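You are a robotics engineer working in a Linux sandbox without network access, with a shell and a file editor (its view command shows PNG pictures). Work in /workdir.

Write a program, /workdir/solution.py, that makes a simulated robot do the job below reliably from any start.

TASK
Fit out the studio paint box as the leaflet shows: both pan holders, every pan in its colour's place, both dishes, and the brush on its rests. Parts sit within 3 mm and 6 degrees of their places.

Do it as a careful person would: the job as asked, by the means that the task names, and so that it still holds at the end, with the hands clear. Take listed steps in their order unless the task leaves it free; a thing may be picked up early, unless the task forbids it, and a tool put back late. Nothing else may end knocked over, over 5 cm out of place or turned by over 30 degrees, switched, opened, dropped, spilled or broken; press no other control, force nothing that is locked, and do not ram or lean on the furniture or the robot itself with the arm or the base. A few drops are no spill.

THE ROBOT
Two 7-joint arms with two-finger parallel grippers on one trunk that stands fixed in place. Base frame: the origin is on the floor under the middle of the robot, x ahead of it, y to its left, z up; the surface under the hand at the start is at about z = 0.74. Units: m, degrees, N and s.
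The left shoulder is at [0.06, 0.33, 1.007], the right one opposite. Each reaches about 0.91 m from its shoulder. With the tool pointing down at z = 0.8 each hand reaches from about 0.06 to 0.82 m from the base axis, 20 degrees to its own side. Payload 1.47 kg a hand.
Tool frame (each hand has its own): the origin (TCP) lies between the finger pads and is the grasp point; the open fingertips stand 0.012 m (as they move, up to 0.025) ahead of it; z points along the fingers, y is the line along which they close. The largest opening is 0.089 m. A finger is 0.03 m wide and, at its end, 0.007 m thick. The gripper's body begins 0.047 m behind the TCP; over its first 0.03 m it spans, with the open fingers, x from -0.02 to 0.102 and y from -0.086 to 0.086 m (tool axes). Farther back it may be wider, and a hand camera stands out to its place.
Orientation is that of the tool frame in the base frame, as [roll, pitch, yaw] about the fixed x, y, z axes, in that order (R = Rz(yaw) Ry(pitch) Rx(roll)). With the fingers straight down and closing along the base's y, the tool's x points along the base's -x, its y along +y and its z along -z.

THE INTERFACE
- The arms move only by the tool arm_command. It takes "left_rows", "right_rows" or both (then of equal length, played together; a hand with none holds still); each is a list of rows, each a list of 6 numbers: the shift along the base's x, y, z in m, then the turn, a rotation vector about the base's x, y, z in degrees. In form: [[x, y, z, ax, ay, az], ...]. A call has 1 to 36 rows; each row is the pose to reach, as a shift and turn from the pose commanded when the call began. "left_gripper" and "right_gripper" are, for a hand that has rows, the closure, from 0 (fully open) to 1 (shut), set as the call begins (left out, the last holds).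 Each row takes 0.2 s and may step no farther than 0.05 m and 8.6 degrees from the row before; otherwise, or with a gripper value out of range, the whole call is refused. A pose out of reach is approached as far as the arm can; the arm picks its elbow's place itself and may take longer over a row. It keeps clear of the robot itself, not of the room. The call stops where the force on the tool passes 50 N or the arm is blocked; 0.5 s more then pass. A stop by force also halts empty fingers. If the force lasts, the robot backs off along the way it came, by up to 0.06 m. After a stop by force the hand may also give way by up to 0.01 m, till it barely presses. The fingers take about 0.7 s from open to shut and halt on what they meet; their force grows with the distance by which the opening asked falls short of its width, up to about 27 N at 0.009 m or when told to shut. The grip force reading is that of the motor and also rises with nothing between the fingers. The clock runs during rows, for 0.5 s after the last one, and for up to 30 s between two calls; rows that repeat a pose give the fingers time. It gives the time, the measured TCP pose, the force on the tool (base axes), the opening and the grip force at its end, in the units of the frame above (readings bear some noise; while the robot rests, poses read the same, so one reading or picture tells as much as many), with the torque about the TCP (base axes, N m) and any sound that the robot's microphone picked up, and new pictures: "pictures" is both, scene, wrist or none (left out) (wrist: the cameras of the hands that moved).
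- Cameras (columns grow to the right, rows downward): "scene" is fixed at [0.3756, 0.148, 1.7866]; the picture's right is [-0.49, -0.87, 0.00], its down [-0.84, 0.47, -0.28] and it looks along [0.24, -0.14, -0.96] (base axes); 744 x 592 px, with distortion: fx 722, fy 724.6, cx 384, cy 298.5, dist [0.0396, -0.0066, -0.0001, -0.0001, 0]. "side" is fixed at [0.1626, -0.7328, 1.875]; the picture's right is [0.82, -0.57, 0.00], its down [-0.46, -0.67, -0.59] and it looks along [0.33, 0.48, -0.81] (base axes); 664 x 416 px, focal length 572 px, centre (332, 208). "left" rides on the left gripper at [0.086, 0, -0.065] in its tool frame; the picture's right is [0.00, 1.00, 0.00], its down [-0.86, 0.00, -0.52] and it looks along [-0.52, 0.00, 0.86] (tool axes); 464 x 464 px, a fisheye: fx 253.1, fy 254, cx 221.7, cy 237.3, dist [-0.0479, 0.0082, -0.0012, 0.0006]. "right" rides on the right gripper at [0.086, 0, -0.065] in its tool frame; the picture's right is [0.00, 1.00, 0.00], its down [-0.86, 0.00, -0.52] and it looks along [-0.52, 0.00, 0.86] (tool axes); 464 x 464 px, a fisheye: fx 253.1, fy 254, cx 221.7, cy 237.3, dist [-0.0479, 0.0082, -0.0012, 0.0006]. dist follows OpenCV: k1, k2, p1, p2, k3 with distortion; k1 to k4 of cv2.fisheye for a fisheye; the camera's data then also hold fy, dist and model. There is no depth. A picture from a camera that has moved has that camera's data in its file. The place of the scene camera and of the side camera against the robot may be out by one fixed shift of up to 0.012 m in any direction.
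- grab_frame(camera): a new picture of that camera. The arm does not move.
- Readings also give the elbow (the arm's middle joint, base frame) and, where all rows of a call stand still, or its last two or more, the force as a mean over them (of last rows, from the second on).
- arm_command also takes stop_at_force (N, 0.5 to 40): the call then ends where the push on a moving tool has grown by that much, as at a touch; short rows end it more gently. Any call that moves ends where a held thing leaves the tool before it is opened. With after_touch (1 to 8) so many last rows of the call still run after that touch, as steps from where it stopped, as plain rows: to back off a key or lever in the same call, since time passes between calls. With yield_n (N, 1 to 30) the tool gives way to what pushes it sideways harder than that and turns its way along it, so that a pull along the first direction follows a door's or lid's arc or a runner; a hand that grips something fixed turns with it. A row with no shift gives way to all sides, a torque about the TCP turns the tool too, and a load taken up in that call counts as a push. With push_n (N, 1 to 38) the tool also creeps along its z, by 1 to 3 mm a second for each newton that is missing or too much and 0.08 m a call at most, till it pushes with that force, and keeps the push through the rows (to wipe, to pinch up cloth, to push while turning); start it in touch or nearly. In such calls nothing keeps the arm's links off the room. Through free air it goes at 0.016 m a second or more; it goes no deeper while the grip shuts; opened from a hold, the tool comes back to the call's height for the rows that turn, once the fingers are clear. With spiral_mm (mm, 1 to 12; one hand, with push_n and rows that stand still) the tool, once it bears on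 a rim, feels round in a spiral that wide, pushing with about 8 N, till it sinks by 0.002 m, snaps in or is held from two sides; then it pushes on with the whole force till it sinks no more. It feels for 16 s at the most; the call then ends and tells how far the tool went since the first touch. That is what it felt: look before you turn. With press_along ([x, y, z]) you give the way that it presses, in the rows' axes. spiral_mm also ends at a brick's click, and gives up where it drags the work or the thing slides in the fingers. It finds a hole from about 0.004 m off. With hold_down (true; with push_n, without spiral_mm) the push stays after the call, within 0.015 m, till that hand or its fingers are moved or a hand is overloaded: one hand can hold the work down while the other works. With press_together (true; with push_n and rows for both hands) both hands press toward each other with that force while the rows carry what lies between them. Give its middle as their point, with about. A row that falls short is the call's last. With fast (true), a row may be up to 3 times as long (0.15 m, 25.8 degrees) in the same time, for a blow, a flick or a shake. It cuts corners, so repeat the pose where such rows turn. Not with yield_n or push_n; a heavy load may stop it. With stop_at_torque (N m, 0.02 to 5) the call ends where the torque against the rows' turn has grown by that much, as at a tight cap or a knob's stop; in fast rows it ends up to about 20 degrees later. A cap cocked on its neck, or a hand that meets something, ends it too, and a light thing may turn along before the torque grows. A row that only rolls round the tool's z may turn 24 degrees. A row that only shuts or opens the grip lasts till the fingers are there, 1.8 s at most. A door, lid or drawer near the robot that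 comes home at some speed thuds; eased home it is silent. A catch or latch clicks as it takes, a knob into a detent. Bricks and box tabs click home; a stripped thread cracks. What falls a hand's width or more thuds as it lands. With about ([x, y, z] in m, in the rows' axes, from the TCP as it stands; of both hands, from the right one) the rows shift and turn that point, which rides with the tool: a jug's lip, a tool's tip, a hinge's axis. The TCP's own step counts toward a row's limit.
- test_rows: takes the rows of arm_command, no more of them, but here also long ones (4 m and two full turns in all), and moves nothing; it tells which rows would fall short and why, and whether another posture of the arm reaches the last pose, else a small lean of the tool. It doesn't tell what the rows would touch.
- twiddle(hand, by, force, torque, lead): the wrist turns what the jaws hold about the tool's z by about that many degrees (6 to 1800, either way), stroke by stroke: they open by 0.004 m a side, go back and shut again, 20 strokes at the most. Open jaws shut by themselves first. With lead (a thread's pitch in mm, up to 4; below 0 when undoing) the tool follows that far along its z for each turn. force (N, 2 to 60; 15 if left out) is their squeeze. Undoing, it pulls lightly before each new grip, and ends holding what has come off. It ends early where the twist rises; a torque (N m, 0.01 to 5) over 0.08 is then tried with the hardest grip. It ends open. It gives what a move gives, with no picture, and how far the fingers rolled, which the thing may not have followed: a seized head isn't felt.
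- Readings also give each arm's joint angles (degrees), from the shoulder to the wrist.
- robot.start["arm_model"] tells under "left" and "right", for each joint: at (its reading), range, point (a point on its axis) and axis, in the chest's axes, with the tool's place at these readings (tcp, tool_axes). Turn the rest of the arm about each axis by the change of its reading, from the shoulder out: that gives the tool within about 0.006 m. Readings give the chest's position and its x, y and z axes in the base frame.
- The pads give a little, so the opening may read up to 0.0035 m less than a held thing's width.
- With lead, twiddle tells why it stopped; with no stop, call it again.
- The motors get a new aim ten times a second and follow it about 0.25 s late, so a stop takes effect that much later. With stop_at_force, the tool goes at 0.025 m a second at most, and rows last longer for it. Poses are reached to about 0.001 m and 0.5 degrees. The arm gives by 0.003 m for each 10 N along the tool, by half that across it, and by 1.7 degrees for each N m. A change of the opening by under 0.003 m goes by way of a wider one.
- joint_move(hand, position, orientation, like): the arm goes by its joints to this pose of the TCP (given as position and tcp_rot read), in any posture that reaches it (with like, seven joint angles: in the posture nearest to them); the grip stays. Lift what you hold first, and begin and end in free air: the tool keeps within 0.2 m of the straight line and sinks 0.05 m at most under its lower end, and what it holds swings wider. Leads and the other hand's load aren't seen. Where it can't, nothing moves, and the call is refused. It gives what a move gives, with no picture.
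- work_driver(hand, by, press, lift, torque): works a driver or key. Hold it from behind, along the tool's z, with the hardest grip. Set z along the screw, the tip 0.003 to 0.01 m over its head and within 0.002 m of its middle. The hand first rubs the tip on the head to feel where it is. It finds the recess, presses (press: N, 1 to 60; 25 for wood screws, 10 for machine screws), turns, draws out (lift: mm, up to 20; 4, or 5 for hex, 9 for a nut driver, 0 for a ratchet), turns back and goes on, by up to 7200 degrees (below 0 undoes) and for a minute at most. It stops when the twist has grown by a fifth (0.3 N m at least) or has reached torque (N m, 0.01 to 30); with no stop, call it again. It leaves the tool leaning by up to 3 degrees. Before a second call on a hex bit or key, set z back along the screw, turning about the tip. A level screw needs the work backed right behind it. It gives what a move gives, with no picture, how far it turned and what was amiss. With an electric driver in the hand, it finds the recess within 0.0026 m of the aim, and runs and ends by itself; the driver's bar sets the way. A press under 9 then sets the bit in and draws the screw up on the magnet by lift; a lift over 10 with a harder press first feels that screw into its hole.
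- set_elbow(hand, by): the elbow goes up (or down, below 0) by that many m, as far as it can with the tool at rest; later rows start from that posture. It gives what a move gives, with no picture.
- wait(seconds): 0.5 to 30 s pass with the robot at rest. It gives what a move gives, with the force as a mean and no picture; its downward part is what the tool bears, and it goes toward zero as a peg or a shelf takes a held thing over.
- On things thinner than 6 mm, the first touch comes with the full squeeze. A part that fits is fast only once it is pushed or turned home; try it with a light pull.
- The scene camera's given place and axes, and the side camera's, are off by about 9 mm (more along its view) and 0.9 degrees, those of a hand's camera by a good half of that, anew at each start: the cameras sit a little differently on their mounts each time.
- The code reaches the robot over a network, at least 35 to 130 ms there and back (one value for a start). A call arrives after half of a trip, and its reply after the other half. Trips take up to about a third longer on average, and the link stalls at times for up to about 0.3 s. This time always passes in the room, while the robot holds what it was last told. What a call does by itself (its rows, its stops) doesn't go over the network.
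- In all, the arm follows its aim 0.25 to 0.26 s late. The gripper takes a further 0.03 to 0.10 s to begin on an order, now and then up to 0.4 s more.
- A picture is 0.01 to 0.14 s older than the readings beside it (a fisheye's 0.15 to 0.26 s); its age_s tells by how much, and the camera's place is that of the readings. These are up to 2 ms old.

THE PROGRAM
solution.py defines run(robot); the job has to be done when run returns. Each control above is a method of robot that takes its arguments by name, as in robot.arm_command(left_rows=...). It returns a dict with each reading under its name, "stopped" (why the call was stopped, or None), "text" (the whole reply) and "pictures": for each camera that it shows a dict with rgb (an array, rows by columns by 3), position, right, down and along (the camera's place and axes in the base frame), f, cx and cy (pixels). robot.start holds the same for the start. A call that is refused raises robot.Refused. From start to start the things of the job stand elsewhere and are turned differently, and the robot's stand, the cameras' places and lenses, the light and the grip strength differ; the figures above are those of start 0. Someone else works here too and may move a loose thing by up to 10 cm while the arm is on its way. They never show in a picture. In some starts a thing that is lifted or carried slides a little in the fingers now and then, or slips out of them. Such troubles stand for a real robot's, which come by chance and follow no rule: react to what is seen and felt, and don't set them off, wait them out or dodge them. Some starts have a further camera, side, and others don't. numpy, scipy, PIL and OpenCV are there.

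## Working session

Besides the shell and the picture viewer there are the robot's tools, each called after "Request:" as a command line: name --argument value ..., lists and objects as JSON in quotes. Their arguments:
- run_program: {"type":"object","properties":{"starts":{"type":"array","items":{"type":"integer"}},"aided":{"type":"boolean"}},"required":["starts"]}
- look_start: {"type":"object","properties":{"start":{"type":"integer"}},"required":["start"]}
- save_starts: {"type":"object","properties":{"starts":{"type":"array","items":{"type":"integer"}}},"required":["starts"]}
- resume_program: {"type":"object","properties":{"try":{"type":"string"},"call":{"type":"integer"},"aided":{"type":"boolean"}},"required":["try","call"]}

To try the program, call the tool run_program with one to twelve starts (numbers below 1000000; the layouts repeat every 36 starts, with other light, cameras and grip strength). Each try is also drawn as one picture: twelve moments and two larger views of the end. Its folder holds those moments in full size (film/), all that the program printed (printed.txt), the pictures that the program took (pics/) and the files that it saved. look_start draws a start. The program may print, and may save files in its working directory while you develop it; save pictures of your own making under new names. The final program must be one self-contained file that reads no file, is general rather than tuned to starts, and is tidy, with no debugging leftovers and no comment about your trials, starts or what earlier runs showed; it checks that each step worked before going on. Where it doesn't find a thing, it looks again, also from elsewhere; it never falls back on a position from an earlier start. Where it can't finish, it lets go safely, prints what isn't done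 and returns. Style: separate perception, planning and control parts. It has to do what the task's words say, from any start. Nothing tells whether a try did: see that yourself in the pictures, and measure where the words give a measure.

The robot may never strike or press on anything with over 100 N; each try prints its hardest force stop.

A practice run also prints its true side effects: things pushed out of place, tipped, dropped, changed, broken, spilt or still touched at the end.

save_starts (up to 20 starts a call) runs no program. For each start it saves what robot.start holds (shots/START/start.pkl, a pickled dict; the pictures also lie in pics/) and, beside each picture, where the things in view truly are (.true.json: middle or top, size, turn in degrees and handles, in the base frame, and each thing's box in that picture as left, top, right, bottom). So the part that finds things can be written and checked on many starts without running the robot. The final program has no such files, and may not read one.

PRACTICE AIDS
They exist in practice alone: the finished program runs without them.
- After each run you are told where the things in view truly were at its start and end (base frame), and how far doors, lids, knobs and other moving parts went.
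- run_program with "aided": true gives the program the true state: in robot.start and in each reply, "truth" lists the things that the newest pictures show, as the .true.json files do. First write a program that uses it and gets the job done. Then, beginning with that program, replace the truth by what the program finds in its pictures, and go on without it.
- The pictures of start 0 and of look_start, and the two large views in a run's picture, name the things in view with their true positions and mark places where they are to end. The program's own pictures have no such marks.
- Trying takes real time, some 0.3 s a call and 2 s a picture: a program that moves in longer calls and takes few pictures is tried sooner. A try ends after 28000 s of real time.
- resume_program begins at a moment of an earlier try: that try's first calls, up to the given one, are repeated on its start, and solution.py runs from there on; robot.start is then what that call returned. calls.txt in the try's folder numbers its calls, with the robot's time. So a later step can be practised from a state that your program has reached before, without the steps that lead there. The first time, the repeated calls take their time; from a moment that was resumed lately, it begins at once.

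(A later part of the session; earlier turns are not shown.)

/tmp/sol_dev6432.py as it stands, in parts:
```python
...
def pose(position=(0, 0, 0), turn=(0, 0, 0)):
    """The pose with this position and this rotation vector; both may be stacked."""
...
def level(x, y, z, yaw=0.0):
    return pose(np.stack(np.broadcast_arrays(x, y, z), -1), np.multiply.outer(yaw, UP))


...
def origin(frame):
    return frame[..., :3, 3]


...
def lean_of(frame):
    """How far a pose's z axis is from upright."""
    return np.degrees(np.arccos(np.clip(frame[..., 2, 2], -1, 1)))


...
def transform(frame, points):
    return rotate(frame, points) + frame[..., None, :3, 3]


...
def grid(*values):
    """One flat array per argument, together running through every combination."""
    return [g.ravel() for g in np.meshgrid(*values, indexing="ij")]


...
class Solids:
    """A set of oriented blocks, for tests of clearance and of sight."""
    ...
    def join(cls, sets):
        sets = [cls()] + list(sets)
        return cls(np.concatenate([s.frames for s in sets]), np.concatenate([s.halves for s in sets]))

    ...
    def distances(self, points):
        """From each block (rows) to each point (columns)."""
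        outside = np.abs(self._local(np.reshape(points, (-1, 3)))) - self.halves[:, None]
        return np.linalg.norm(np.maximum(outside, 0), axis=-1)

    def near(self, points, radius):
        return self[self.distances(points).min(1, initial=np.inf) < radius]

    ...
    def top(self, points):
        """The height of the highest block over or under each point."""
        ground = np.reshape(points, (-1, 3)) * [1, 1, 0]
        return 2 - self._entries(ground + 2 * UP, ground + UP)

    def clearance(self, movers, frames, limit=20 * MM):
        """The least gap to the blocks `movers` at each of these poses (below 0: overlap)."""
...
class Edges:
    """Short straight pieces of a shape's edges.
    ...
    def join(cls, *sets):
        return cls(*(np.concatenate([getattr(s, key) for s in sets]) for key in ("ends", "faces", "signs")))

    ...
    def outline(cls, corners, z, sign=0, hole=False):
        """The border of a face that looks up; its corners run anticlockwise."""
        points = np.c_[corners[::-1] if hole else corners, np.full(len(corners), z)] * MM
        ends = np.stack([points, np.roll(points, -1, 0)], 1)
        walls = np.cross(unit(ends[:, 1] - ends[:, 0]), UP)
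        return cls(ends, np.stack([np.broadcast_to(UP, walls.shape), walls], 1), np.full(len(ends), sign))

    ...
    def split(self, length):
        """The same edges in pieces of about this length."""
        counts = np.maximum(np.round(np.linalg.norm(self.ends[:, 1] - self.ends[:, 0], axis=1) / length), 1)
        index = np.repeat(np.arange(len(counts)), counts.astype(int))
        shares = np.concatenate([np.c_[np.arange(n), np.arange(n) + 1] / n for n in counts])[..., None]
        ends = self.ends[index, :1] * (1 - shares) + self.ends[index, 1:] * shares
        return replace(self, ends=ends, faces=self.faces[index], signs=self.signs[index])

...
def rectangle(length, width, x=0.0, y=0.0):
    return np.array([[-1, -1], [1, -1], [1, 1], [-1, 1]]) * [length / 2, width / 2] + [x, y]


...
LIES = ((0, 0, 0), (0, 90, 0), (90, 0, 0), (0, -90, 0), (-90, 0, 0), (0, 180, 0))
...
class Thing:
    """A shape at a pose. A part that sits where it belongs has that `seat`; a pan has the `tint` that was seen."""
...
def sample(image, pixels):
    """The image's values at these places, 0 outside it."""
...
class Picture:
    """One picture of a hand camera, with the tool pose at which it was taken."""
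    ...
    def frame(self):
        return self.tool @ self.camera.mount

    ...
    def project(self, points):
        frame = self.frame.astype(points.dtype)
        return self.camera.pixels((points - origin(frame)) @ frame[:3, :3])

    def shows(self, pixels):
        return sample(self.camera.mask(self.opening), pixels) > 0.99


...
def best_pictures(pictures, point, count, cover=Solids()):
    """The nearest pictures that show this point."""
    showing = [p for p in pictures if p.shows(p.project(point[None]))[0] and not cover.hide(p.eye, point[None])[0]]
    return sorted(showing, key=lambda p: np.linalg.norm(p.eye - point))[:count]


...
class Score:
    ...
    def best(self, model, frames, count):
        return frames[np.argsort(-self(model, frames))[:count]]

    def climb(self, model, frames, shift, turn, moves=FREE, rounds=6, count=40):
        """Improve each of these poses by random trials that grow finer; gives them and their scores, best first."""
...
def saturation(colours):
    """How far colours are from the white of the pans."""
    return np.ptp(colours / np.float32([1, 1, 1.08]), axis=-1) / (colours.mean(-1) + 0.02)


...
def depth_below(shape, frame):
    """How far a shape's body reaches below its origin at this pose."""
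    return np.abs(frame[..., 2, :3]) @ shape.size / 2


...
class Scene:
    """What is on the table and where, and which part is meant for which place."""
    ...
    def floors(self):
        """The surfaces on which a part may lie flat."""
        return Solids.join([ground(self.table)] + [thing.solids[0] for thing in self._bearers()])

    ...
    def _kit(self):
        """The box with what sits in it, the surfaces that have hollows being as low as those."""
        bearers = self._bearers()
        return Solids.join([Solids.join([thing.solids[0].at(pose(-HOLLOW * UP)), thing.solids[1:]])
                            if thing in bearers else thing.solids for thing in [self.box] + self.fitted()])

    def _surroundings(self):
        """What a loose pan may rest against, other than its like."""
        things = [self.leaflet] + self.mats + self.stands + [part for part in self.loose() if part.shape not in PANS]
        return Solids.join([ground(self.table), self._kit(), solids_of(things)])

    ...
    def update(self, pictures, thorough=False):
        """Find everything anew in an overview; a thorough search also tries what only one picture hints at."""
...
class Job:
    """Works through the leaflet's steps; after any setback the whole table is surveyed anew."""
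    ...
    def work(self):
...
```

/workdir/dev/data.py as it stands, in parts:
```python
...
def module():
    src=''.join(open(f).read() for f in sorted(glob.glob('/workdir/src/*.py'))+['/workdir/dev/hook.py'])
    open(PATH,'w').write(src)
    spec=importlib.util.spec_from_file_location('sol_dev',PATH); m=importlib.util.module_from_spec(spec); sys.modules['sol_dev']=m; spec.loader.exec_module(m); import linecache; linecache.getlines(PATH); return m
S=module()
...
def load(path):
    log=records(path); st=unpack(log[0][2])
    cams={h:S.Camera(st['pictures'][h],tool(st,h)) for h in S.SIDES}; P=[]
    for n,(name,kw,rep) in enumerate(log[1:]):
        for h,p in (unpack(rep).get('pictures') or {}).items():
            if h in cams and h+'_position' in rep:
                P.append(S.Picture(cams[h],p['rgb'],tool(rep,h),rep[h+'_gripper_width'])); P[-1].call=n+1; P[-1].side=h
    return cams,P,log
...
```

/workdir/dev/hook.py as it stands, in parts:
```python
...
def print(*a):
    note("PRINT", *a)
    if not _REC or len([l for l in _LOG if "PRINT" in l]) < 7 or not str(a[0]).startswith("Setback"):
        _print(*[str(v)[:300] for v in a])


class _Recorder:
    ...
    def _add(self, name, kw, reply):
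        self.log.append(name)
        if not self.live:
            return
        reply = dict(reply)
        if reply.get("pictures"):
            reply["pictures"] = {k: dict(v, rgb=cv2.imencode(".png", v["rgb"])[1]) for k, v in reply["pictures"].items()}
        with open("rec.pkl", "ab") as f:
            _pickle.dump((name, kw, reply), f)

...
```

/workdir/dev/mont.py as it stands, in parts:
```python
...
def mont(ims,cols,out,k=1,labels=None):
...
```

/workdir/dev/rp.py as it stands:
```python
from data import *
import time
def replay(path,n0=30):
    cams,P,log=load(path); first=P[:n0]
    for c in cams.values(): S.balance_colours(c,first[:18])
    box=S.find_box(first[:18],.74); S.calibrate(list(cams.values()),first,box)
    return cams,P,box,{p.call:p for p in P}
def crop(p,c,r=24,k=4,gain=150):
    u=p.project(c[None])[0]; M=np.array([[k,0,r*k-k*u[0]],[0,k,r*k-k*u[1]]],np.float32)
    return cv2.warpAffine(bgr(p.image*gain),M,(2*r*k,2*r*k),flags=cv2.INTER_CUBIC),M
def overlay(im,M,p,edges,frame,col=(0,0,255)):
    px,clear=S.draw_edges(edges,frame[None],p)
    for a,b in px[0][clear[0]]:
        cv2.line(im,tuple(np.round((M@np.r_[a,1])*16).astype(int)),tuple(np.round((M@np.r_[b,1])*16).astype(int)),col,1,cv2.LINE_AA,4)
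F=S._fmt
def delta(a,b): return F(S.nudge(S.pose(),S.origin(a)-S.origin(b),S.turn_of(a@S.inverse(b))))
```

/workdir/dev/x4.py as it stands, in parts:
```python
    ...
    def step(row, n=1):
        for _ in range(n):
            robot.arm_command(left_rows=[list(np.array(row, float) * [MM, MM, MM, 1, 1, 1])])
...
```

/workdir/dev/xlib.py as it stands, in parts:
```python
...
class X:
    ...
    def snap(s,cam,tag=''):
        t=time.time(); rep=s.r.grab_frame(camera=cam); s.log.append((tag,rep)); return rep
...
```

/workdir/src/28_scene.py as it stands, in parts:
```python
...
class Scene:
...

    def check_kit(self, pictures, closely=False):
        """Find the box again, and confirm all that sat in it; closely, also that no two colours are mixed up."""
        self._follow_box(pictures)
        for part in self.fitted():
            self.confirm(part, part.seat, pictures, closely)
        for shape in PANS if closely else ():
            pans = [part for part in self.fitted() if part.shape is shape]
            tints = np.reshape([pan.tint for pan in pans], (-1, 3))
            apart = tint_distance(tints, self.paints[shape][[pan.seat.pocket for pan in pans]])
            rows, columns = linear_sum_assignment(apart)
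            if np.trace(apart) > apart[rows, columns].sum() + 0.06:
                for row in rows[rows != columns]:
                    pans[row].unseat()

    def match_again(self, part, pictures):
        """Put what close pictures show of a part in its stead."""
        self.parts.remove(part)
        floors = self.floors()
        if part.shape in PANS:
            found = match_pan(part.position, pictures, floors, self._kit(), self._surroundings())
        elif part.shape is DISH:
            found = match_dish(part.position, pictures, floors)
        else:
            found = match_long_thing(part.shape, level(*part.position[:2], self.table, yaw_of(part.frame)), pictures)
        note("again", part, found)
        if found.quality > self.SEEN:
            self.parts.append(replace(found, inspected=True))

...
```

View /workdir/v/a.png

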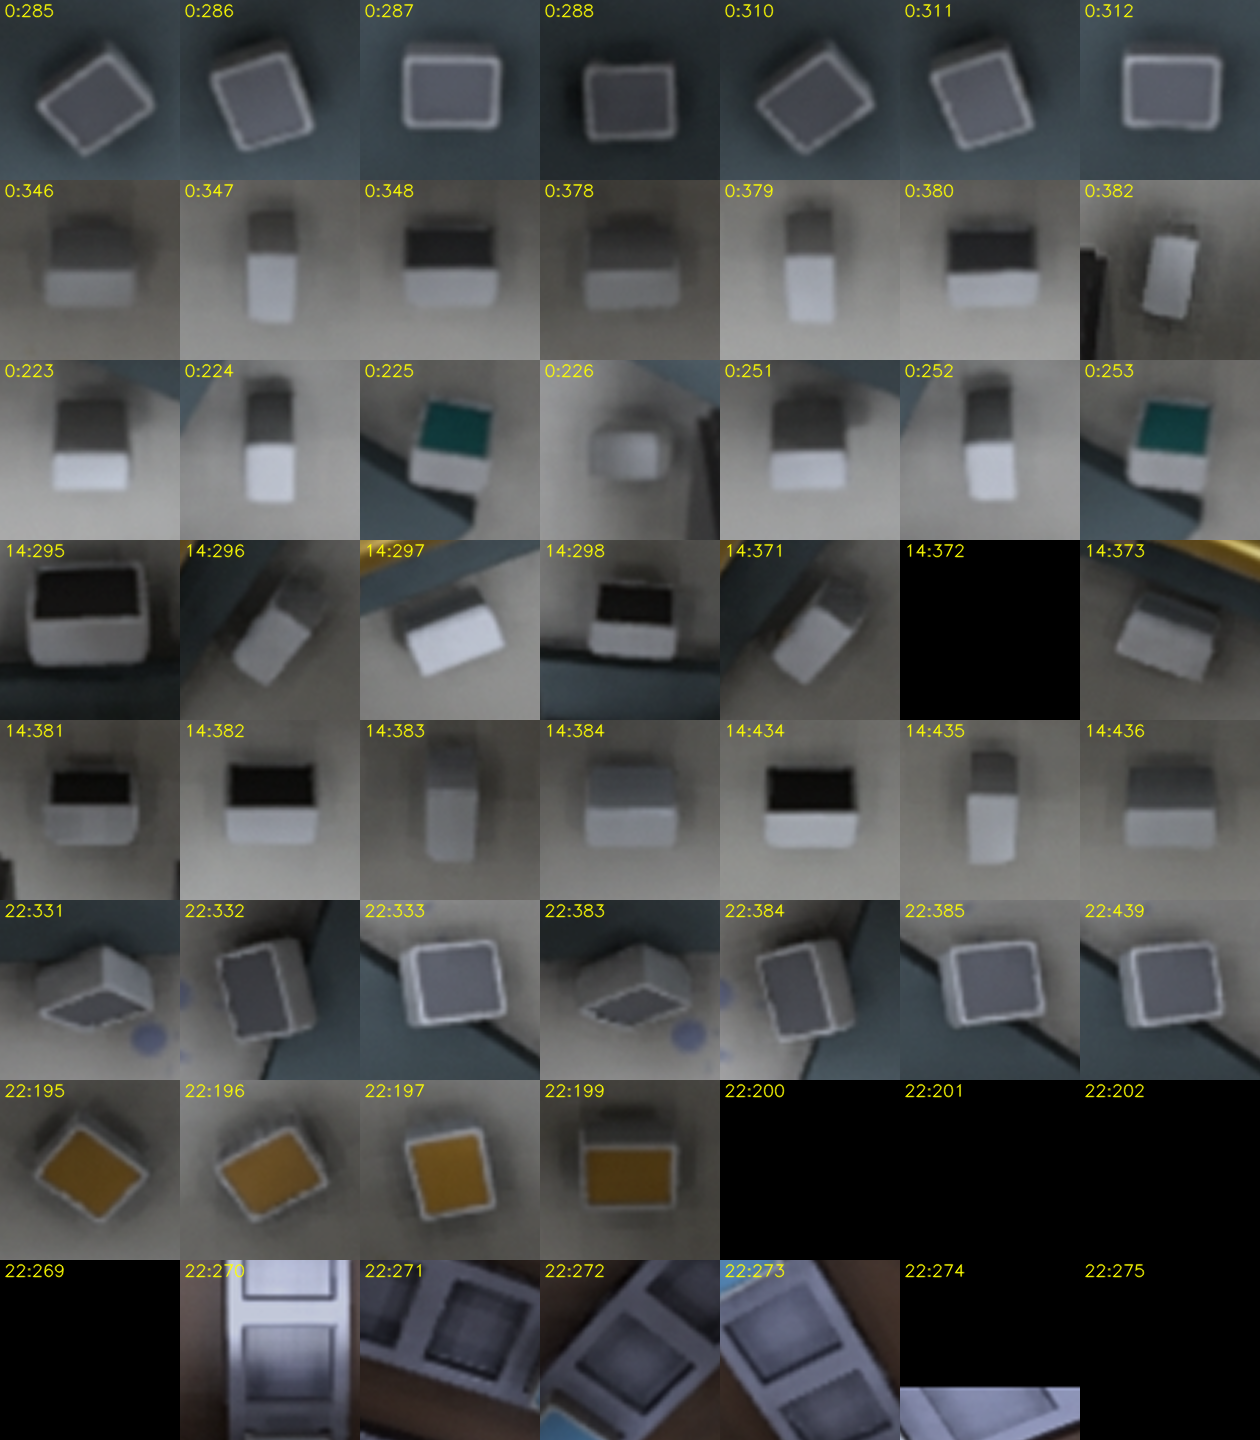

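```bash
cd /workdir && cp -r src v/src_015 && tail -qn1 runs/015_start*/printed.txt; cat > dev/snap.py <<'E'
"""Replay a recorded run with the source that made it; save the scene before each perception step."""
import sys,pickle,glob,importlib.util,os,numpy as np,cv2
run,srcdir=sys.argv[1],sys.argv[2]
src=''.join(open(f).read() for f in sorted(glob.glob(srcdir+'/*.py'))+['/workdir/dev/hook.py'])
path='/tmp/snap%d.py'%os.getpid(); open(path,'w').write(src)
spec=importlib.util.spec_from_file_location('old',path); S=importlib.util.module_from_spec(spec); sys.modules['old']=S; spec.loader.exec_module(S)
cv2.setNumThreads(1)
f=open(f'/workdir/runs/{run}/rec.pkl','rb'); log=[]
while True:
    try: log.append(pickle.load(f))
    except EOFError: break
def unpack(rep):
    rep=dict(rep)
    if rep.get('pictures'): rep['pictures']={k:dict(v,rgb=cv2.imdecode(v['rgb'],1)) for k,v in rep['pictures'].items()}
    return rep
class Done(BaseException): pass
class Fake:
    class Refused(Exception): pass
    def __init__(s): s.n=0; s.start=unpack(log[0][2])
    def __getattr__(s,name):
        def call(**kw):
            s.n+=1
            if s.n>=len(log) or log[s.n][0]!=name or set(kw)!=set(log[s.n][1]): print('diverged/end at',s.n,len(log)); raise Done
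            if 'refused' in log[s.n][2]: raise s.Refused(log[s.n][2]['refused'])
            return unpack(log[s.n][2])
        return call
R=Fake(); out=[]
def th(t): return (t.shape.name,t.frame.copy(),float(t.quality),t.tint,t.seat and t.seat.name,t.inspected)
def state(s): return dict(box=th(s.box),leaflet=th(s.leaflet),paints={k.name:v for k,v in s.paints.items()},table=s.table,mats=[th(t) for t in s.mats],stands=[th(t) for t in s.stands],parts=[th(t) for t in s.parts],clutter=(s.clutter.frames,s.clutter.halves))
oi=S.Picture.__init__
def init(s,*a): oi(s,*a); s.call=R.n
S.Picture.__init__=init
def conv(s,a):
    if isinstance(a,S.Thing): return ('box',) if a is s.box else ('part',s.parts.index(a))
    if isinstance(a,S.Place): return ('place',a.name)
    if isinstance(a,S.Picture): return ('picture',a.call)
    if isinstance(a,S.Solids): return ('solids',a.frames,a.halves)
    if isinstance(a,list): return ('pictures',[p.call for p in a])
    return ('value',a)
depth=[0]
def wrapm(name):
    o=getattr(S.Scene,name)
    def m(s,*a,**k):
        rec=dict(kind=name,call=R.n,before=state(s),args=[conv(s,v) for v in a],kw=k) if not depth[0] else None
        depth[0]+=1
        try: r=o(s,*a,**k)
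        finally: depth[0]-=1
        if rec: rec.update(result=r,after=state(s)); out.append(rec)
        return r
    setattr(S.Scene,name,m)
for n in ('track','confirm','match_again','update','check_kit'): wrapm(n)
S.Job.MOST_SETBACKS=8; job=S.Job(R)
try: job.work()
except Done: pass
pickle.dump(dict(steps=out,cams={k:(a.camera.mount,a.camera.balance) for k,a in job.worker.arms.items()}),open(f'/workdir/runs/{run}/snap.pkl','wb'))
print(run,len(out),R.n,len(log))
E
export OMP_NUM_THREADS=1 OPENBLAS_NUM_THREADS=1; (for s in 0 4 8 9 14 16 22 26; do echo 015_start$s; done | nohup xargs -P2 -I{} python3 dev/snap.py {} v/src_015 > v/snap.log 2>&1 &) ; sleep 2; cat shots/0/pics/000_scene.true.json | head -c 900; cat dev/t8.py | head -30
```

```text
calls 562 real 1707s cpu 318s
calls 506 real 1411s cpu 230s
calls 546 real 1431s cpu 191s
calls 540 real 1670s cpu 310s
calls 497 real 1390s cpu 193s
calls 556 real 1745s cpu 346s
calls 381 real 1031s cpu 80s
calls 405 real 1061s cpu 99s
{"time_s": 0.0, "things": [{"name": "studio paint box", "centre": [0.571, -0.046, 0.755], "size": [0.232, 0.168, 0.03], "yaw": -93.0, "tilt": 0, "foot_top_z": [0.74, 0.77], "box": [343, 240, 537, 411]}, {"name": "full pan holder", "centre": [0.728, 0.212, 0.77], "size": [0.2, 0.038, 0.022], "yaw": -90.0, "tilt": 0, "foot_top_z": [0.759, 0.781], "box": [163, 270, 300, 358]}, {"name": "yellow full pan", "centre": [0.866, 0.236, 0.745], "size": [0.019, 0.03, 0.01], "yaw": -59.0, "tilt": 0, "foot_top_z": [0.74, 0.75], "box": [169, 237, 193, 256]}, {"name": "orange full pan", "centre": [0.498, 0.241, 0.745], "size": [0.019, 0.03, 0.01], "yaw": -38.0, "tilt": 0, "foot_top_z": [0.74, 0.75], "box": [276, 457, 299, 474]}, {"name": "red full pan", "centre": [0.698, -0.073, 0.745], "size": [0.019, 0.03, 0.01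], "yaw": -17.0, "tilt": 0, "foot_top_z": [0.74, 0.75], "box": [401, 236, 423, 252]}, {"namefrom t6 import *
MM=1e-3
class Ring(S.EdgeScore):
    def __init__(s,pictures,width):
        s.pictures,s.width=pictures,width; s.images=[cv2.GaussianBlur(p.image,(0,0),width*.3) for p in pictures]
    def __call__(s,face,frames):
        flat=frames.reshape(-1,4,4).astype(np.float32); pts=face.points(s.width)
        world=S.transform(flat,pts); total=0; weight=.3
        for p,im in zip(s.pictures,s.images):
            px=p.project(world); c=S.sample(im,px); d=c[:,1:]-c[:,:1]
            a=np.sqrt(np.einsum('...i,...i',d,d)/3).reshape(len(flat),3,-1)
            step=np.maximum(np.maximum(a[:,1],a[:,2])-a[:,0]*K,0)
            r=(step/(step+SAT)).mean(1)*(1+SAT*2)
            if not face.paint:
                m=c[:,0]; r=r*np.clip(1.5-np.ptp(m/[1,1,1.08],axis=1)/(m.mean(1)+.01)*5,0,1)*np.clip((m.mean(1)/(c[:,-a.shape[2]:].mean((1,2))+.01)-.95)*5,0,1)
            w=np.clip(S.dot(S.unit(p.eye-S.origin(flat)),flat[:,:3,2])*2-.5,0,1)*p.shows(px[:,0])
            total=total+w*r; weight=weight+w
        return (total/weight).reshape(frames.shape[:-2])
K=float(os.environ.get('K',1.5)); SAT=float(os.environ.get('SAT',.3)); W=float(os.environ.get('W',1.7))
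class Face:
    def __init__(s,shape,name,turn):
        lie=S.pose(turn=turn); d=S.depth_below(shape,lie); s.shape,s.name,s.paint=shape,name,name=='up'
        s.size=(np.abs(lie[:3,:3])@shape.size)[:2]; s.to_pan=S.pose([0,0,-d])@lie; s.height=2*d
    def points(s,w):
        t=np.array([-.85,-.3,.3,.85]); o=np.ones(4); along=np.r_[np.c_[t,0*o],np.c_[t,0*o],np.c_[0*o,t],np.c_[0*o,t]]; out=np.r_[np.c_[0*o,o],np.c_[0*o,-o],np.c_[o,0*o],np.c_[-o,0*o]]
        ins=[-1.3-w,-.5,w] if s.paint else [-w,w,w]
        inner=s.size/2+ins[0]*MM
        p=np.concatenate([[[0,0]]]+[along*inner+out*(s.size/2+i*MM) for i in ins]); return np.c_[p,0*p[:,0]].astype(np.float32)
F=[Face(sh,n,t) for sh in S.PANS for n,t in (('up',(0,0,0)),('side',(0,90,0)),('end',(90,0,0)))]
def floor_at(sc,xy):
```

```bash
cd /workdir/dev && cat > bench.py <<'E'
"""Recorded perception steps (snap.pkl) as live objects of the current source."""
from rp import *
cv2.setNumThreads(1)
SH={s.name:s for s in (S.FULL_PAN,S.HALF_PAN,S.FULL_HOLDER,S.HALF_HOLDER,S.DISH,S.BRUSH,S.BOX,S.LEAFLET,S.MAT,S.STRIP,S.CRADLE)}
PL={p.name:p for p in S.PLACES}
def thing(t): return S.Thing(SH[t[0]],t[1].copy(),t[2],t[3],PL.get(t[4]),t[5])
def scene(st):
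    s=S.Scene(thing(st['box']),thing(st['leaflet']),{SH[k]:v for k,v in st['paints'].items()}); s.table=st['table']
    s.mats,s.stands,s.parts=([thing(t) for t in st[k]] for k in ('mats','stands','parts')); s.clutter=S.Solids(*st['clutter']); return s
class Run:
    def __init__(s,name):
        s.name=name; s.start=int(name.split('start')[1]); d=pickle.load(open(f'/workdir/runs/{name}/snap.pkl','rb')); s.steps=d['steps']
        s.cams,P,s.log=load(f'/workdir/runs/{name}'); s.log=[(a,b,{k:v for k,v in c.items() if k!='pictures'}) for a,b,c in s.log]; s.C={p.call:p for p in P}
        for k,(m,b) in d['cams'].items(): s.cams[k].mount,s.cams[k].balance=m,b
    def live(s,step):
        sc=scene(step['before']); out=[]
        for a in step['args']:
            out.append({'box':lambda:sc.box,'part':lambda:sc.parts[a[1]],'place':lambda:PL[a[1]],'picture':lambda:s.C[a[1]],'solids':lambda:S.Solids(a[1],a[2]),'pictures':lambda:[s.C[c] for c in a[1]],'value':lambda:a[1]}[a[0]]())
        return sc,out
def runs(*pats):
    for pat in pats or ['0*']:
        for d in sorted(glob.glob(f'/workdir/runs/{pat}/snap.pkl')): yield Run(d.split('/')[-2])
def pan_edges(shape):
    l,w=shape.size[:2]/S.MM
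    return S.Edges.join(shape.edges,S.Edges.outline(S.rectangle(l-2.6,w-2.6),5,sign=-1))
def gap(shape,a,b):
    """largest corner distance (mm) between two poses of a block"""
    A,B=(S.transform(f,S.CORNERS*shape.size/2) for f in (a,b))
    return np.linalg.norm(A[:,None]-B,axis=2).min(1).max()/S.MM
E
sleep 420; cat /workdir/v/snap.log
```

```text
Setback: the half pan is not where it was seen.
Setback: the half pan is not where it was seen.
Setback: the half pan is not where it was seen.
Setback: the right hand stopped short (stopped in row 15 (right hand): the held thing left the tool; the commanded pose is now the measured one).
Setback: the half pan is not where it was seen.
Setback: no way was found to fill half pan 7.
Setback: no way was found to fill half pan 7.
015_start0 119 561 562
Setback: the full pan is not where it was seen.
Setback: no way was found to fill full pan 3.
Setback: no way was found to fill full pan 3.
Setback: no way was found to fill full pan 3.
Setback: the full pan is not where it was seen.
015_start4 111 555 556
Setback: no way was found to fill dish 1.
015_start8 101 380 381
Setback: the full pan is not where it was seen.
Setback: no way was found to fill dish 2.
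015_start9 104 404 405
```

```bash
cd /workdir/dev && cat > x1.py <<'E'
from bench import *
MM=1e-3
O=dict(k=0.2,inner=1.0,floor=0.1,weak=0.4,gain=1.3,steep=0.5,signed=1,low=0.3)
import functools
@functools.cache
def probes(shape):
    """(3 faces, 37, 3): fixed part and part that scales with slack"""
    half=shape.size/2; fixed=[];slack=[]
    along,side=S.grid([-0.8,0,0.8],[-1,1])
    lengthwise=np.r_[np.c_[along,0*side],np.c_[0*side,along]]; outward=np.r_[np.c_[0*along,side],np.c_[side,0*along]]
    for a in range(3):
        bc=[(a+1)%3,(a+2)%3]; rim=1.3*MM*(a==2); f=np.zeros((37,3)); s=np.zeros((37,3)); f[:,a]=half[a]
        f[1:,bc]=np.concatenate([lengthwise*(half[bc]-rim)+outward*(half[bc]-d) for d in (rim,0.4*rim,0)])
        s[1:,bc]=np.concatenate([-lengthwise+outward*d for d in (-1,0 if a==2 else 1,1)])
        fixed.append(f);slack.append(s)
    return np.float32(fixed),np.float32(slack)
class PanScore(S.Score):
    def prepare(self,image): return np.log(cv2.GaussianBlur(image,(0,0),self.width*0.3)+O['floor'])
    def __call__(self,shape,frames,detail=False):
        def by_side(ring): return ring.reshape(-1,3,2,3,2).mean(3).reshape(-1,3,4)
        flat=frames.reshape(-1,4,4).astype(np.float32); fixed,loose=probes(shape); half=np.float32(shape.size/2)
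        total,weight=np.zeros((len(flat),3,4)),np.zeros((len(flat),3,4))
        for picture,image in zip(self.pictures,self.images):
            eye=((picture.eye.astype(np.float32)-S.origin(flat))[:,None]@flat[:,:3,:3])[:,0]; dist=np.linalg.norm(eye,axis=1,keepdims=True)
            slack=max(self.width*dist[0,0]/picture.camera.focal[0],(self.width-0.7)*1.2*MM)
            facing=(np.abs(eye)-half)/dist
            reach=np.minimum(slack/np.sqrt(1.001-(eye/dist)**2),0.7*half).astype(np.float32)
            flip=np.where(np.eye(3,dtype=bool),np.sign(eye)[:,None],np.float32(1))
            pts=(fixed+loose*reach[:,None,None])*flip[:,:,None]
            pixels=picture.project(S.transform(flat,pts.reshape(len(flat),-1,3))).reshape(len(flat),3,-1,2)
            colours,shown=S.sample(image,pixels),picture.shows(pixels[:,:,-12:])
            apart=colours[:,:,1:]-colours[:,:,:1]
            if O['signed']: apart[:,2,12:24]=np.maximum(apart[:,2,12:24],0)
            inside,rim,outside=np.split(np.sqrt(np.einsum('...i,...i',apart,apart)/3),3,2)
            step=np.maximum(np.maximum(rim,outside)-O['inner']*inside,0)
            rating=O['gain']*by_side(step/(step+O['k']))
            c=np.exp(colours[:,:2,0])-O['floor']
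            upward=np.abs(flat[:,2,:2])>0.8
            lighter=colours[:,:2,0].mean(-1)-colours[:,:2,-12:].mean((2,3))
            rating[:,:2]*=(np.clip(1.8-5*S.saturation(c),0,1)*np.where(upward,np.clip(5*(lighter+0.05),0,1),1))[...,None]
            share=np.clip(2*facing-0.5,0,1)[...,None]*(by_side(shown)==1)
            share=share*np.where(np.abs(flat[:,2,:3])>0.6,1,O['steep'])[...,None]
            total+=share*rating; weight+=share
        main=weight.sum(2).argmax(1); rows=np.arange(len(flat))
        sides=total[rows,main]/(weight[rows,main]+0.2)
        if detail: return total/(weight+1e-9),weight
        return ((1-O['weak'])*total.sum((1,2))/(weight.sum((1,2))+0.8)+O['weak']*sides.min(1)).reshape(frames.shape[:-2])
def match(spot,pictures,floors,kit,solids,guess=None,every=False):
    x,y,yaw=S.grid(np.arange(-6,7,3)*MM,np.arange(-6,7,3)*MM,np.arange(0,180,15))
    around=np.c_[x,y,0*x]
    solids,floor,in_kit=solids.near(spot,0.15),floors.top(spot+around),kit.top(spot)[0]
    levels=[floor,in_kit] if np.isfinite(in_kit) else [floor]
    tops=np.array([bed.top(spot+3*around[::12]) for bed in (floors,solids)])
    lowest,uneven=tops.min(1).mean(),np.ptp(tops)>2*MM
    views=S.best_pictures(pictures,np.r_[spot[:2],floor.max()+10*MM],5,solids)
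    rough,fine=PanScore(views[:3],2.8),PanScore(views)
    found=[S.Thing(S.HALF_PAN,S.pose(spot),0.0)]
    def search(shape,frames,moves,rounds,doubt):
        frames=frames[solids.near(spot,40*MM).distances(S.origin(frames)).min(0,initial=1)>4*MM]
        if len(frames):
            frames,scores=fine.climb(shape,rough.best(shape,frames,3),1.4*MM,6,moves,rounds,5*rounds)
            sunk=max(-solids.clearance(shape.solids,frames[0])-2.5*MM,0)
            found.append(S.Thing(shape,frames[0],scores[0]-doubt-0.15*sunk/MM)); found[-1].raw=scores[0]
    for shape in S.PANS:
        for lie in S.pose(turn=S.LIES[:3]):
            for z in levels: search(shape,S.level(spot[0]+x,spot[1]+y,z+S.depth_below(shape,lie),yaw)@lie,S.SLIDING,5,0)
        if uneven: search(shape,np.concatenate([S.level(spot[0]+x,spot[1]+y,lowest+S.depth_below(shape,lean),yaw)@lean for lean in S.LEANS]),S.FREE,8,0.06)
    found.sort(key=lambda p:-p.quality)
    return (found,views) if every else found[0]
if __name__=='__main__':
    ims=[];lab=[]
    for R in runs(*sys.argv[1:]):
        for st in R.steps:
            if st['kind']!='match_again': continue
            sc,(part,pics)=R.live(st)
            if part.shape not in S.PANS: continue
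            sc.parts.remove(part); t=time.time()
            f,views=match(part.position,pics,sc.floors(),sc._kit(),sc._surroundings(),every=True); t=time.time()-t
            print(R.start,st['call'],F(part),'->',F(f[0]),'| 2nd',f[1].shape.name[:4],'l%.0f %.2f'%(S.lean_of(f[1].frame),f[1].quality),'%.1fs'%t,flush=True)
E
cat /workdir/v/snap.log | grep start; python3 x1.py 015_start0 015_start4 015_start8 015_start9
```

```text
015_start0 119 561 562
015_start4 111 555 556
015_start8 101 380 381
015_start9 104 404 405
0 107 <full pan 400.1,0.0,746.6 y87 l15 q0.81> -> <full pan 400.0,-2.2,744.0 y86 l0 q0.83> | 2nd half l0 0.46 0.4s
0 169 <full pan 622.4,-127.3,762.9 y87 l0 q0.50> -> <full pan 622.5,-127.5,762.0 y87 l0 q0.80> | 2nd full l9 0.71 0.9s
0 196 <half pan 399.8,-0.2,746.1 y87 l15 q0.63> -> <half pan 399.6,-0.3,744.0 y86 l0 q0.75> | 2nd full l0 0.27 0.2s
0 225 <half pan 557.7,-216.6,748.5 y-62 l90 q0.73> -> <half pan 557.3,-216.4,748.5 y118 l90 q0.58> | 2nd half l0 0.41 0.4s
0 253 <half pan 557.8,-216.8,748.5 y-65 l90 q0.73> -> <half pan 557.5,-216.7,748.5 y116 l90 q0.63> | 2nd half l0 0.44 0.4s
0 267 <half pan 400.6,0.4,749.0 y-93 l30 q0.54> -> <half pan 403.9,0.2,744.0 y87 l0 q0.84> | 2nd full l0 0.32 0.3s
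0 287 <half pan 638.0,-319.8,753.0 y-68 l180 q0.48> -> <half pan 637.8,-318.5,753.0 y108 l0 q0.63> | 2nd full l0 0.23 0.2s
0 312 <half pan 637.9,-319.2,753.0 y-71 l180 q0.44> -> <half pan 637.8,-318.5,753.0 y107 l0 q0.62> | 2nd half l90 0.23 0.2s
0 337 <half pan 637.6,-319.7,753.0 y-72 l180 q0.47> -> <half pan 637.7,-317.6,753.0 y119 l0 q0.62> | 2nd half l90 0.28 0.2s
0 348 <half pan 400.0,-0.9,749.3 y-93 l120 q0.49> -> <half pan 399.2,-6.3,747.0 y86 l90 q0.53> | 2nd half l0 0.30 0.2s
0 351 <half pan 573.7,-440.9,748.5 y-14 l90 q0.76> -> <half pan 573.6,-441.1,748.5 y165 l90 q0.68> | 2nd half l0 0.48 0.4s
0 380 <half pan 399.4,-6.6,747.0 y-95 l90 q0.75> -> <half pan 399.0,-6.1,747.0 y85 l90 q0.49> | 2nd half l0 0.43 0.2s
0 406 <half pan 399.6,-6.4,747.0 y-92 l90 q0.73> -> <half pan 399.5,-6.4,747.0 y85 l90 q0.50> | 2nd half l0 0.42 0.3s
0 465 <half pan 399.7,-6.4,747.0 y-94 l90 q0.74> -> <half pan 399.3,-6.2,747.0 y82 l90 q0.44> | 2nd half l0 0.36 0.2s
4 162 <full pan 400.4,89.2,747.4 y-178 l15 q0.77> -> <full pan 400.3,89.0,743.7 y2 l0 q0.86> | 2nd half l0 0.47 0.4s
4 173 <half pan 380.8,-123.9,761.7 y156 l0 q0.48> -> <half pan 380.0,-125.1,761.7 y149 l0 q0.34> | 2nd full l90 0.31 0.7s
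4 242 <full pan 672.0,-142.1,743.7 y-96 l180 q0.35> -> <full pan 663.6,-143.5,750.4 y110 l27 q0.14> | 2nd full l90 0.10 0.3s
4 244 <half pan 994.8,203.1,743.7 y91 l0 q0.50> -> <half pan 994.8,202.5,752.3 y50 l34 q0.73> | 2nd half l0 0.48 0.3s
4 248 <full pan 550.4,-128.1,771.7 y7 l0 q0.53> -> <full pan 553.3,-132.0,771.7 y1 l0 q0.43> | 2nd half l0 0.43 0.3s
4 252 <full pan 556.7,-79.5,761.7 y169 l0 q0.48> -> <full pan 556.7,-80.5,761.7 y14 l0 q0.49> | 2nd full l0 0.45 0.6s
4 256 <full pan 524.4,-127.7,771.7 y2 l0 q0.47> -> <half pan 525.7,-131.7,771.7 y9 l0 q0.41> | 2nd full l0 0.38 0.3s
4 314 <half pan 669.7,-352.3,752.7 y-169 l180 q0.59> -> <half pan 669.8,-351.1,752.7 y18 l0 q0.68> | 2nd full l0 0.25 0.2s
4 316 <half pan 994.5,202.2,743.7 y9 l0 q0.48> -> <half pan 996.0,201.6,751.3 y51 l42 q0.58> | 2nd half l0 0.48 0.1s
4 320 <full pan 549.8,-128.5,771.7 y1 l0 q0.54> -> <half pan 551.0,-131.7,771.7 y36 l0 q0.42> | 2nd full l0 0.41 0.4s
4 324 <full pan 524.9,-128.2,771.7 y3 l0 q0.48> -> <half pan 525.2,-131.7,771.7 y-7 l0 q0.41> | 2nd full l0 0.35 0.2s
4 391 <half pan 743.7,-184.6,746.7 y89 l90 q0.82> -> <half pan 742.9,-184.2,746.7 y89 l90 q0.66> | 2nd half l0 0.44 0.5s
4 402 <half pan 400.3,90.2,748.1 y2 l30 q0.51> -> <half pan 396.6,89.8,743.7 y-179 l0 q0.81> | 2nd full l0 0.30 0.3s
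4 423 <full pan 464.3,-81.9,761.7 y15 l0 q0.48> -> <full pan 469.3,-77.9,761.7 y79 l0 q0.43> | 2nd half l0 0.36 0.7s
4 465 <half pan 400.2,90.2,743.7 y2 l0 q0.68> -> <half pan 401.4,90.1,743.7 y4 l0 q0.85> | 2nd full l0 0.31 0.2s
4 486 <half pan 669.5,-351.3,752.7 y-175 l180 q0.60> -> <half pan 669.1,-350.7,752.7 y13 l0 q0.70> | 2nd half l90 0.27 0.3s
8 120 <full pan 690.2,486.0,750.4 y157 l26 q0.63> -> <full pan 689.8,486.3,750.2 y156 l24 q0.79> | 2nd half l0 0.50 0.5s
8 131 <full pan 370.2,0.1,747.0 y82 l15 q0.64> -> <full pan 368.3,0.4,743.8 y81 l0 q0.85> | 2nd half l0 0.47 0.2s
8 150 <full pan 616.4,494.4,748.3 y-78 l90 q0.69> -> <full pan 616.1,494.1,748.3 y101 l90 q0.74> | 2nd full l0 0.39 0.5s
8 161 <full pan 399.2,30.4,747.6 y-98 l30 q0.64> -> <full pan 399.1,31.5,743.8 y82 l0 q0.89> | 2nd half l0 0.49 0.3s
8 181 <half pan 399.9,-0.7,745.3 y82 l15 q0.74> -> <half pan 399.3,-1.2,743.8 y83 l0 q0.65> | 2nd full l0 0.32 0.3s
8 236 <half pan 399.4,0.6,743.7 y82 l0 q0.69> -> <half pan 401.1,0.1,743.8 y81 l0 q0.69> | 2nd full l0 0.33 0.3s
9 94 <full pan 768.2,230.4,750.5 y89 l23 q0.72> -> <full pan 768.9,230.1,749.6 y90 l22 q0.82> | 2nd full l0 0.51 0.5s
9 105 <full pan 339.7,29.5,746.9 y-13 l15 q0.67> -> <full pan 339.4,29.3,744.7 y167 l0 q0.84> | 2nd half l0 0.48 0.2s
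9 126 <full pan 340.9,30.7,746.5 y-13 l15 q0.85> -> <full pan 342.2,30.3,744.7 y167 l0 q0.90> | 2nd half l0 0.53 0.2s
9 138 <full pan 521.0,128.6,754.7 y88 l47 q0.54> -> <full pan 520.7,129.2,752.1 y92 l36 q0.59> | 2nd half l0 0.45 0.6s
9 166 <full pan 520.6,128.7,751.6 y90 l39 q0.52> -> <full pan 520.6,129.3,751.9 y92 l35 q0.59> | 2nd half l0 0.43 0.4s
9 179 <full pan 340.2,30.5,748.5 y-13 l15 q0.49> -> <full pan 340.4,30.3,744.7 y166 l0 q0.69> | 2nd half l0 0.41 0.2s
9 250 <half pan 725.4,-440.8,749.2 y-14 l90 q0.78> -> <half pan 725.3,-440.7,749.2 y167 l90 q0.79> | 2nd half l0 0.46 0.5s
9 261 <half pan 339.7,29.8,749.0 y-13 l30 q0.76> -> <half pan 339.9,31.0,744.7 y167 l0 q0.82> | 2nd full l0 0.32 0.2s
9 281 <half pan 765.0,-389.1,744.7 y4 l0 q0.53> -> <half pan 764.4,-388.8,744.7 y4 l0 q0.66> | 2nd half l5 0.62 0.5s
9 292 <half pan 339.7,29.4,744.7 y-13 l0 q0.54> -> <half pan 340.9,29.6,744.7 y-14 l0 q0.66> | 2nd full l0 0.38 0.3s
```

```bash
cd /workdir/dev && cat > t31.py <<'E'
from x1 import *
np.set_printoptions(precision=2,suppress=True,linewidth=200)
ims=[];lab=[]
for name,calls in (('015_start0',(337,380,465,225)),('015_start4',(252,244))):
    R=Run(name)
    for st in R.steps:
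        if st['kind']!='match_again' or st['call'] not in calls: continue
        sc,(part,pics)=R.live(st); sc.parts.remove(part)
        f,views=match(part.position,pics,sc.floors(),sc._kit(),sc._surroundings(),every=True)
        for t in f[:2]:
            r,w=PanScore(views)(t.shape,t.frame,detail=True); print(st['call'],F(t),r[0].ravel(),w[0,:,0])
            for p in (views*3)[:3]:
                im,M=crop(p,part.position,r=26,k=4,gain=190); overlay(im,M,p,pan_edges(t.shape),t.frame); ims.append(im); lab.append(f'{st["call"]} {t.quality:.2f}')
mont(ims,6,'/workdir/v/a.png',labels=lab)
E
python3 t31.py
```

```text
225 <half pan 557.3,-216.4,748.5 y118 l90 q0.58> [0.86 0.82 0.51 0.97 0.86 0.44 0.66 0.89 0.21 1.05 0.79 0.93] [0.34 2.73 0.73]
225 <half pan 563.0,-216.6,744.0 y164 l0 q0.41> [0.06 0.13 0.07 0.12 0.2  0.1  0.18 0.21 0.44 0.45 0.55 0.63] [0.41 0.43 2.96]
337 <half pan 637.7,-317.6,753.0 y119 l0 q0.62> [0.08 0.79 0.06 0.   0.08 0.17 0.16 0.65 0.73 0.68 0.66 0.67] [0.13 0.1  3.  ]
337 <half pan 640.6,-317.7,756.0 y157 l90 q0.28> [0.3  0.29 0.36 0.31 0.28 0.01 0.19 0.39 0.25 0.01 0.   0.35] [3.   0.15 0.16]
380 <half pan 399.0,-6.1,747.0 y85 l90 q0.49> [0.65 0.53 0.58 0.43 0.88 0.42 0.66 0.68 0.64 0.78 0.94 0.35] [2.79 0.34 0.73]
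380 <half pan 398.5,-11.5,744.0 y99 l0 q0.43> [0.04 0.43 0.1  0.04 0.23 0.78 0.49 0.21 0.54 0.58 0.44 0.54] [0.63 0.32 2.93]
465 <half pan 399.3,-6.2,747.0 y82 l90 q0.44> [0.48 0.54 0.59 0.35 0.78 0.17 0.71 0.63 0.74 0.86 1.02 0.27] [2.77 0.33 0.73]
465 <half pan 399.9,-12.9,744.0 y99 l0 q0.36> [0.18 0.49 0.09 0.3  0.05 0.54 0.21 0.3  0.59 0.44 0.3  0.64] [0.64 0.32 2.93]
244 <half pan 994.8,202.5,752.3 y50 l34 q0.73> [0.   0.   0.   0.   0.   0.   0.   0.   1.   1.02 1.05 1.03] [0. 0. 1.]
244 <half pan 993.8,202.7,743.7 y23 l0 q0.48> [0.   0.   0.   0.   0.19 0.24 0.31 0.55 0.41 1.01 0.95 0.63] [0.   0.23 1.  ]
252 <full pan 556.7,-80.5,761.7 y14 l0 q0.49> [0.43 0.11 0.   0.31 0.42 0.26 0.27 0.63 0.73 0.56 0.49 0.48] [0.11 0.03 3.  ]
252 <full pan 555.3,-81.5,765.7 y16 l0 q0.45> [0.37 0.06 0.   0.29 0.02 0.31 0.49 0.44 0.59 0.51 0.46 0.51] [0.11 0.04 3.  ]
```

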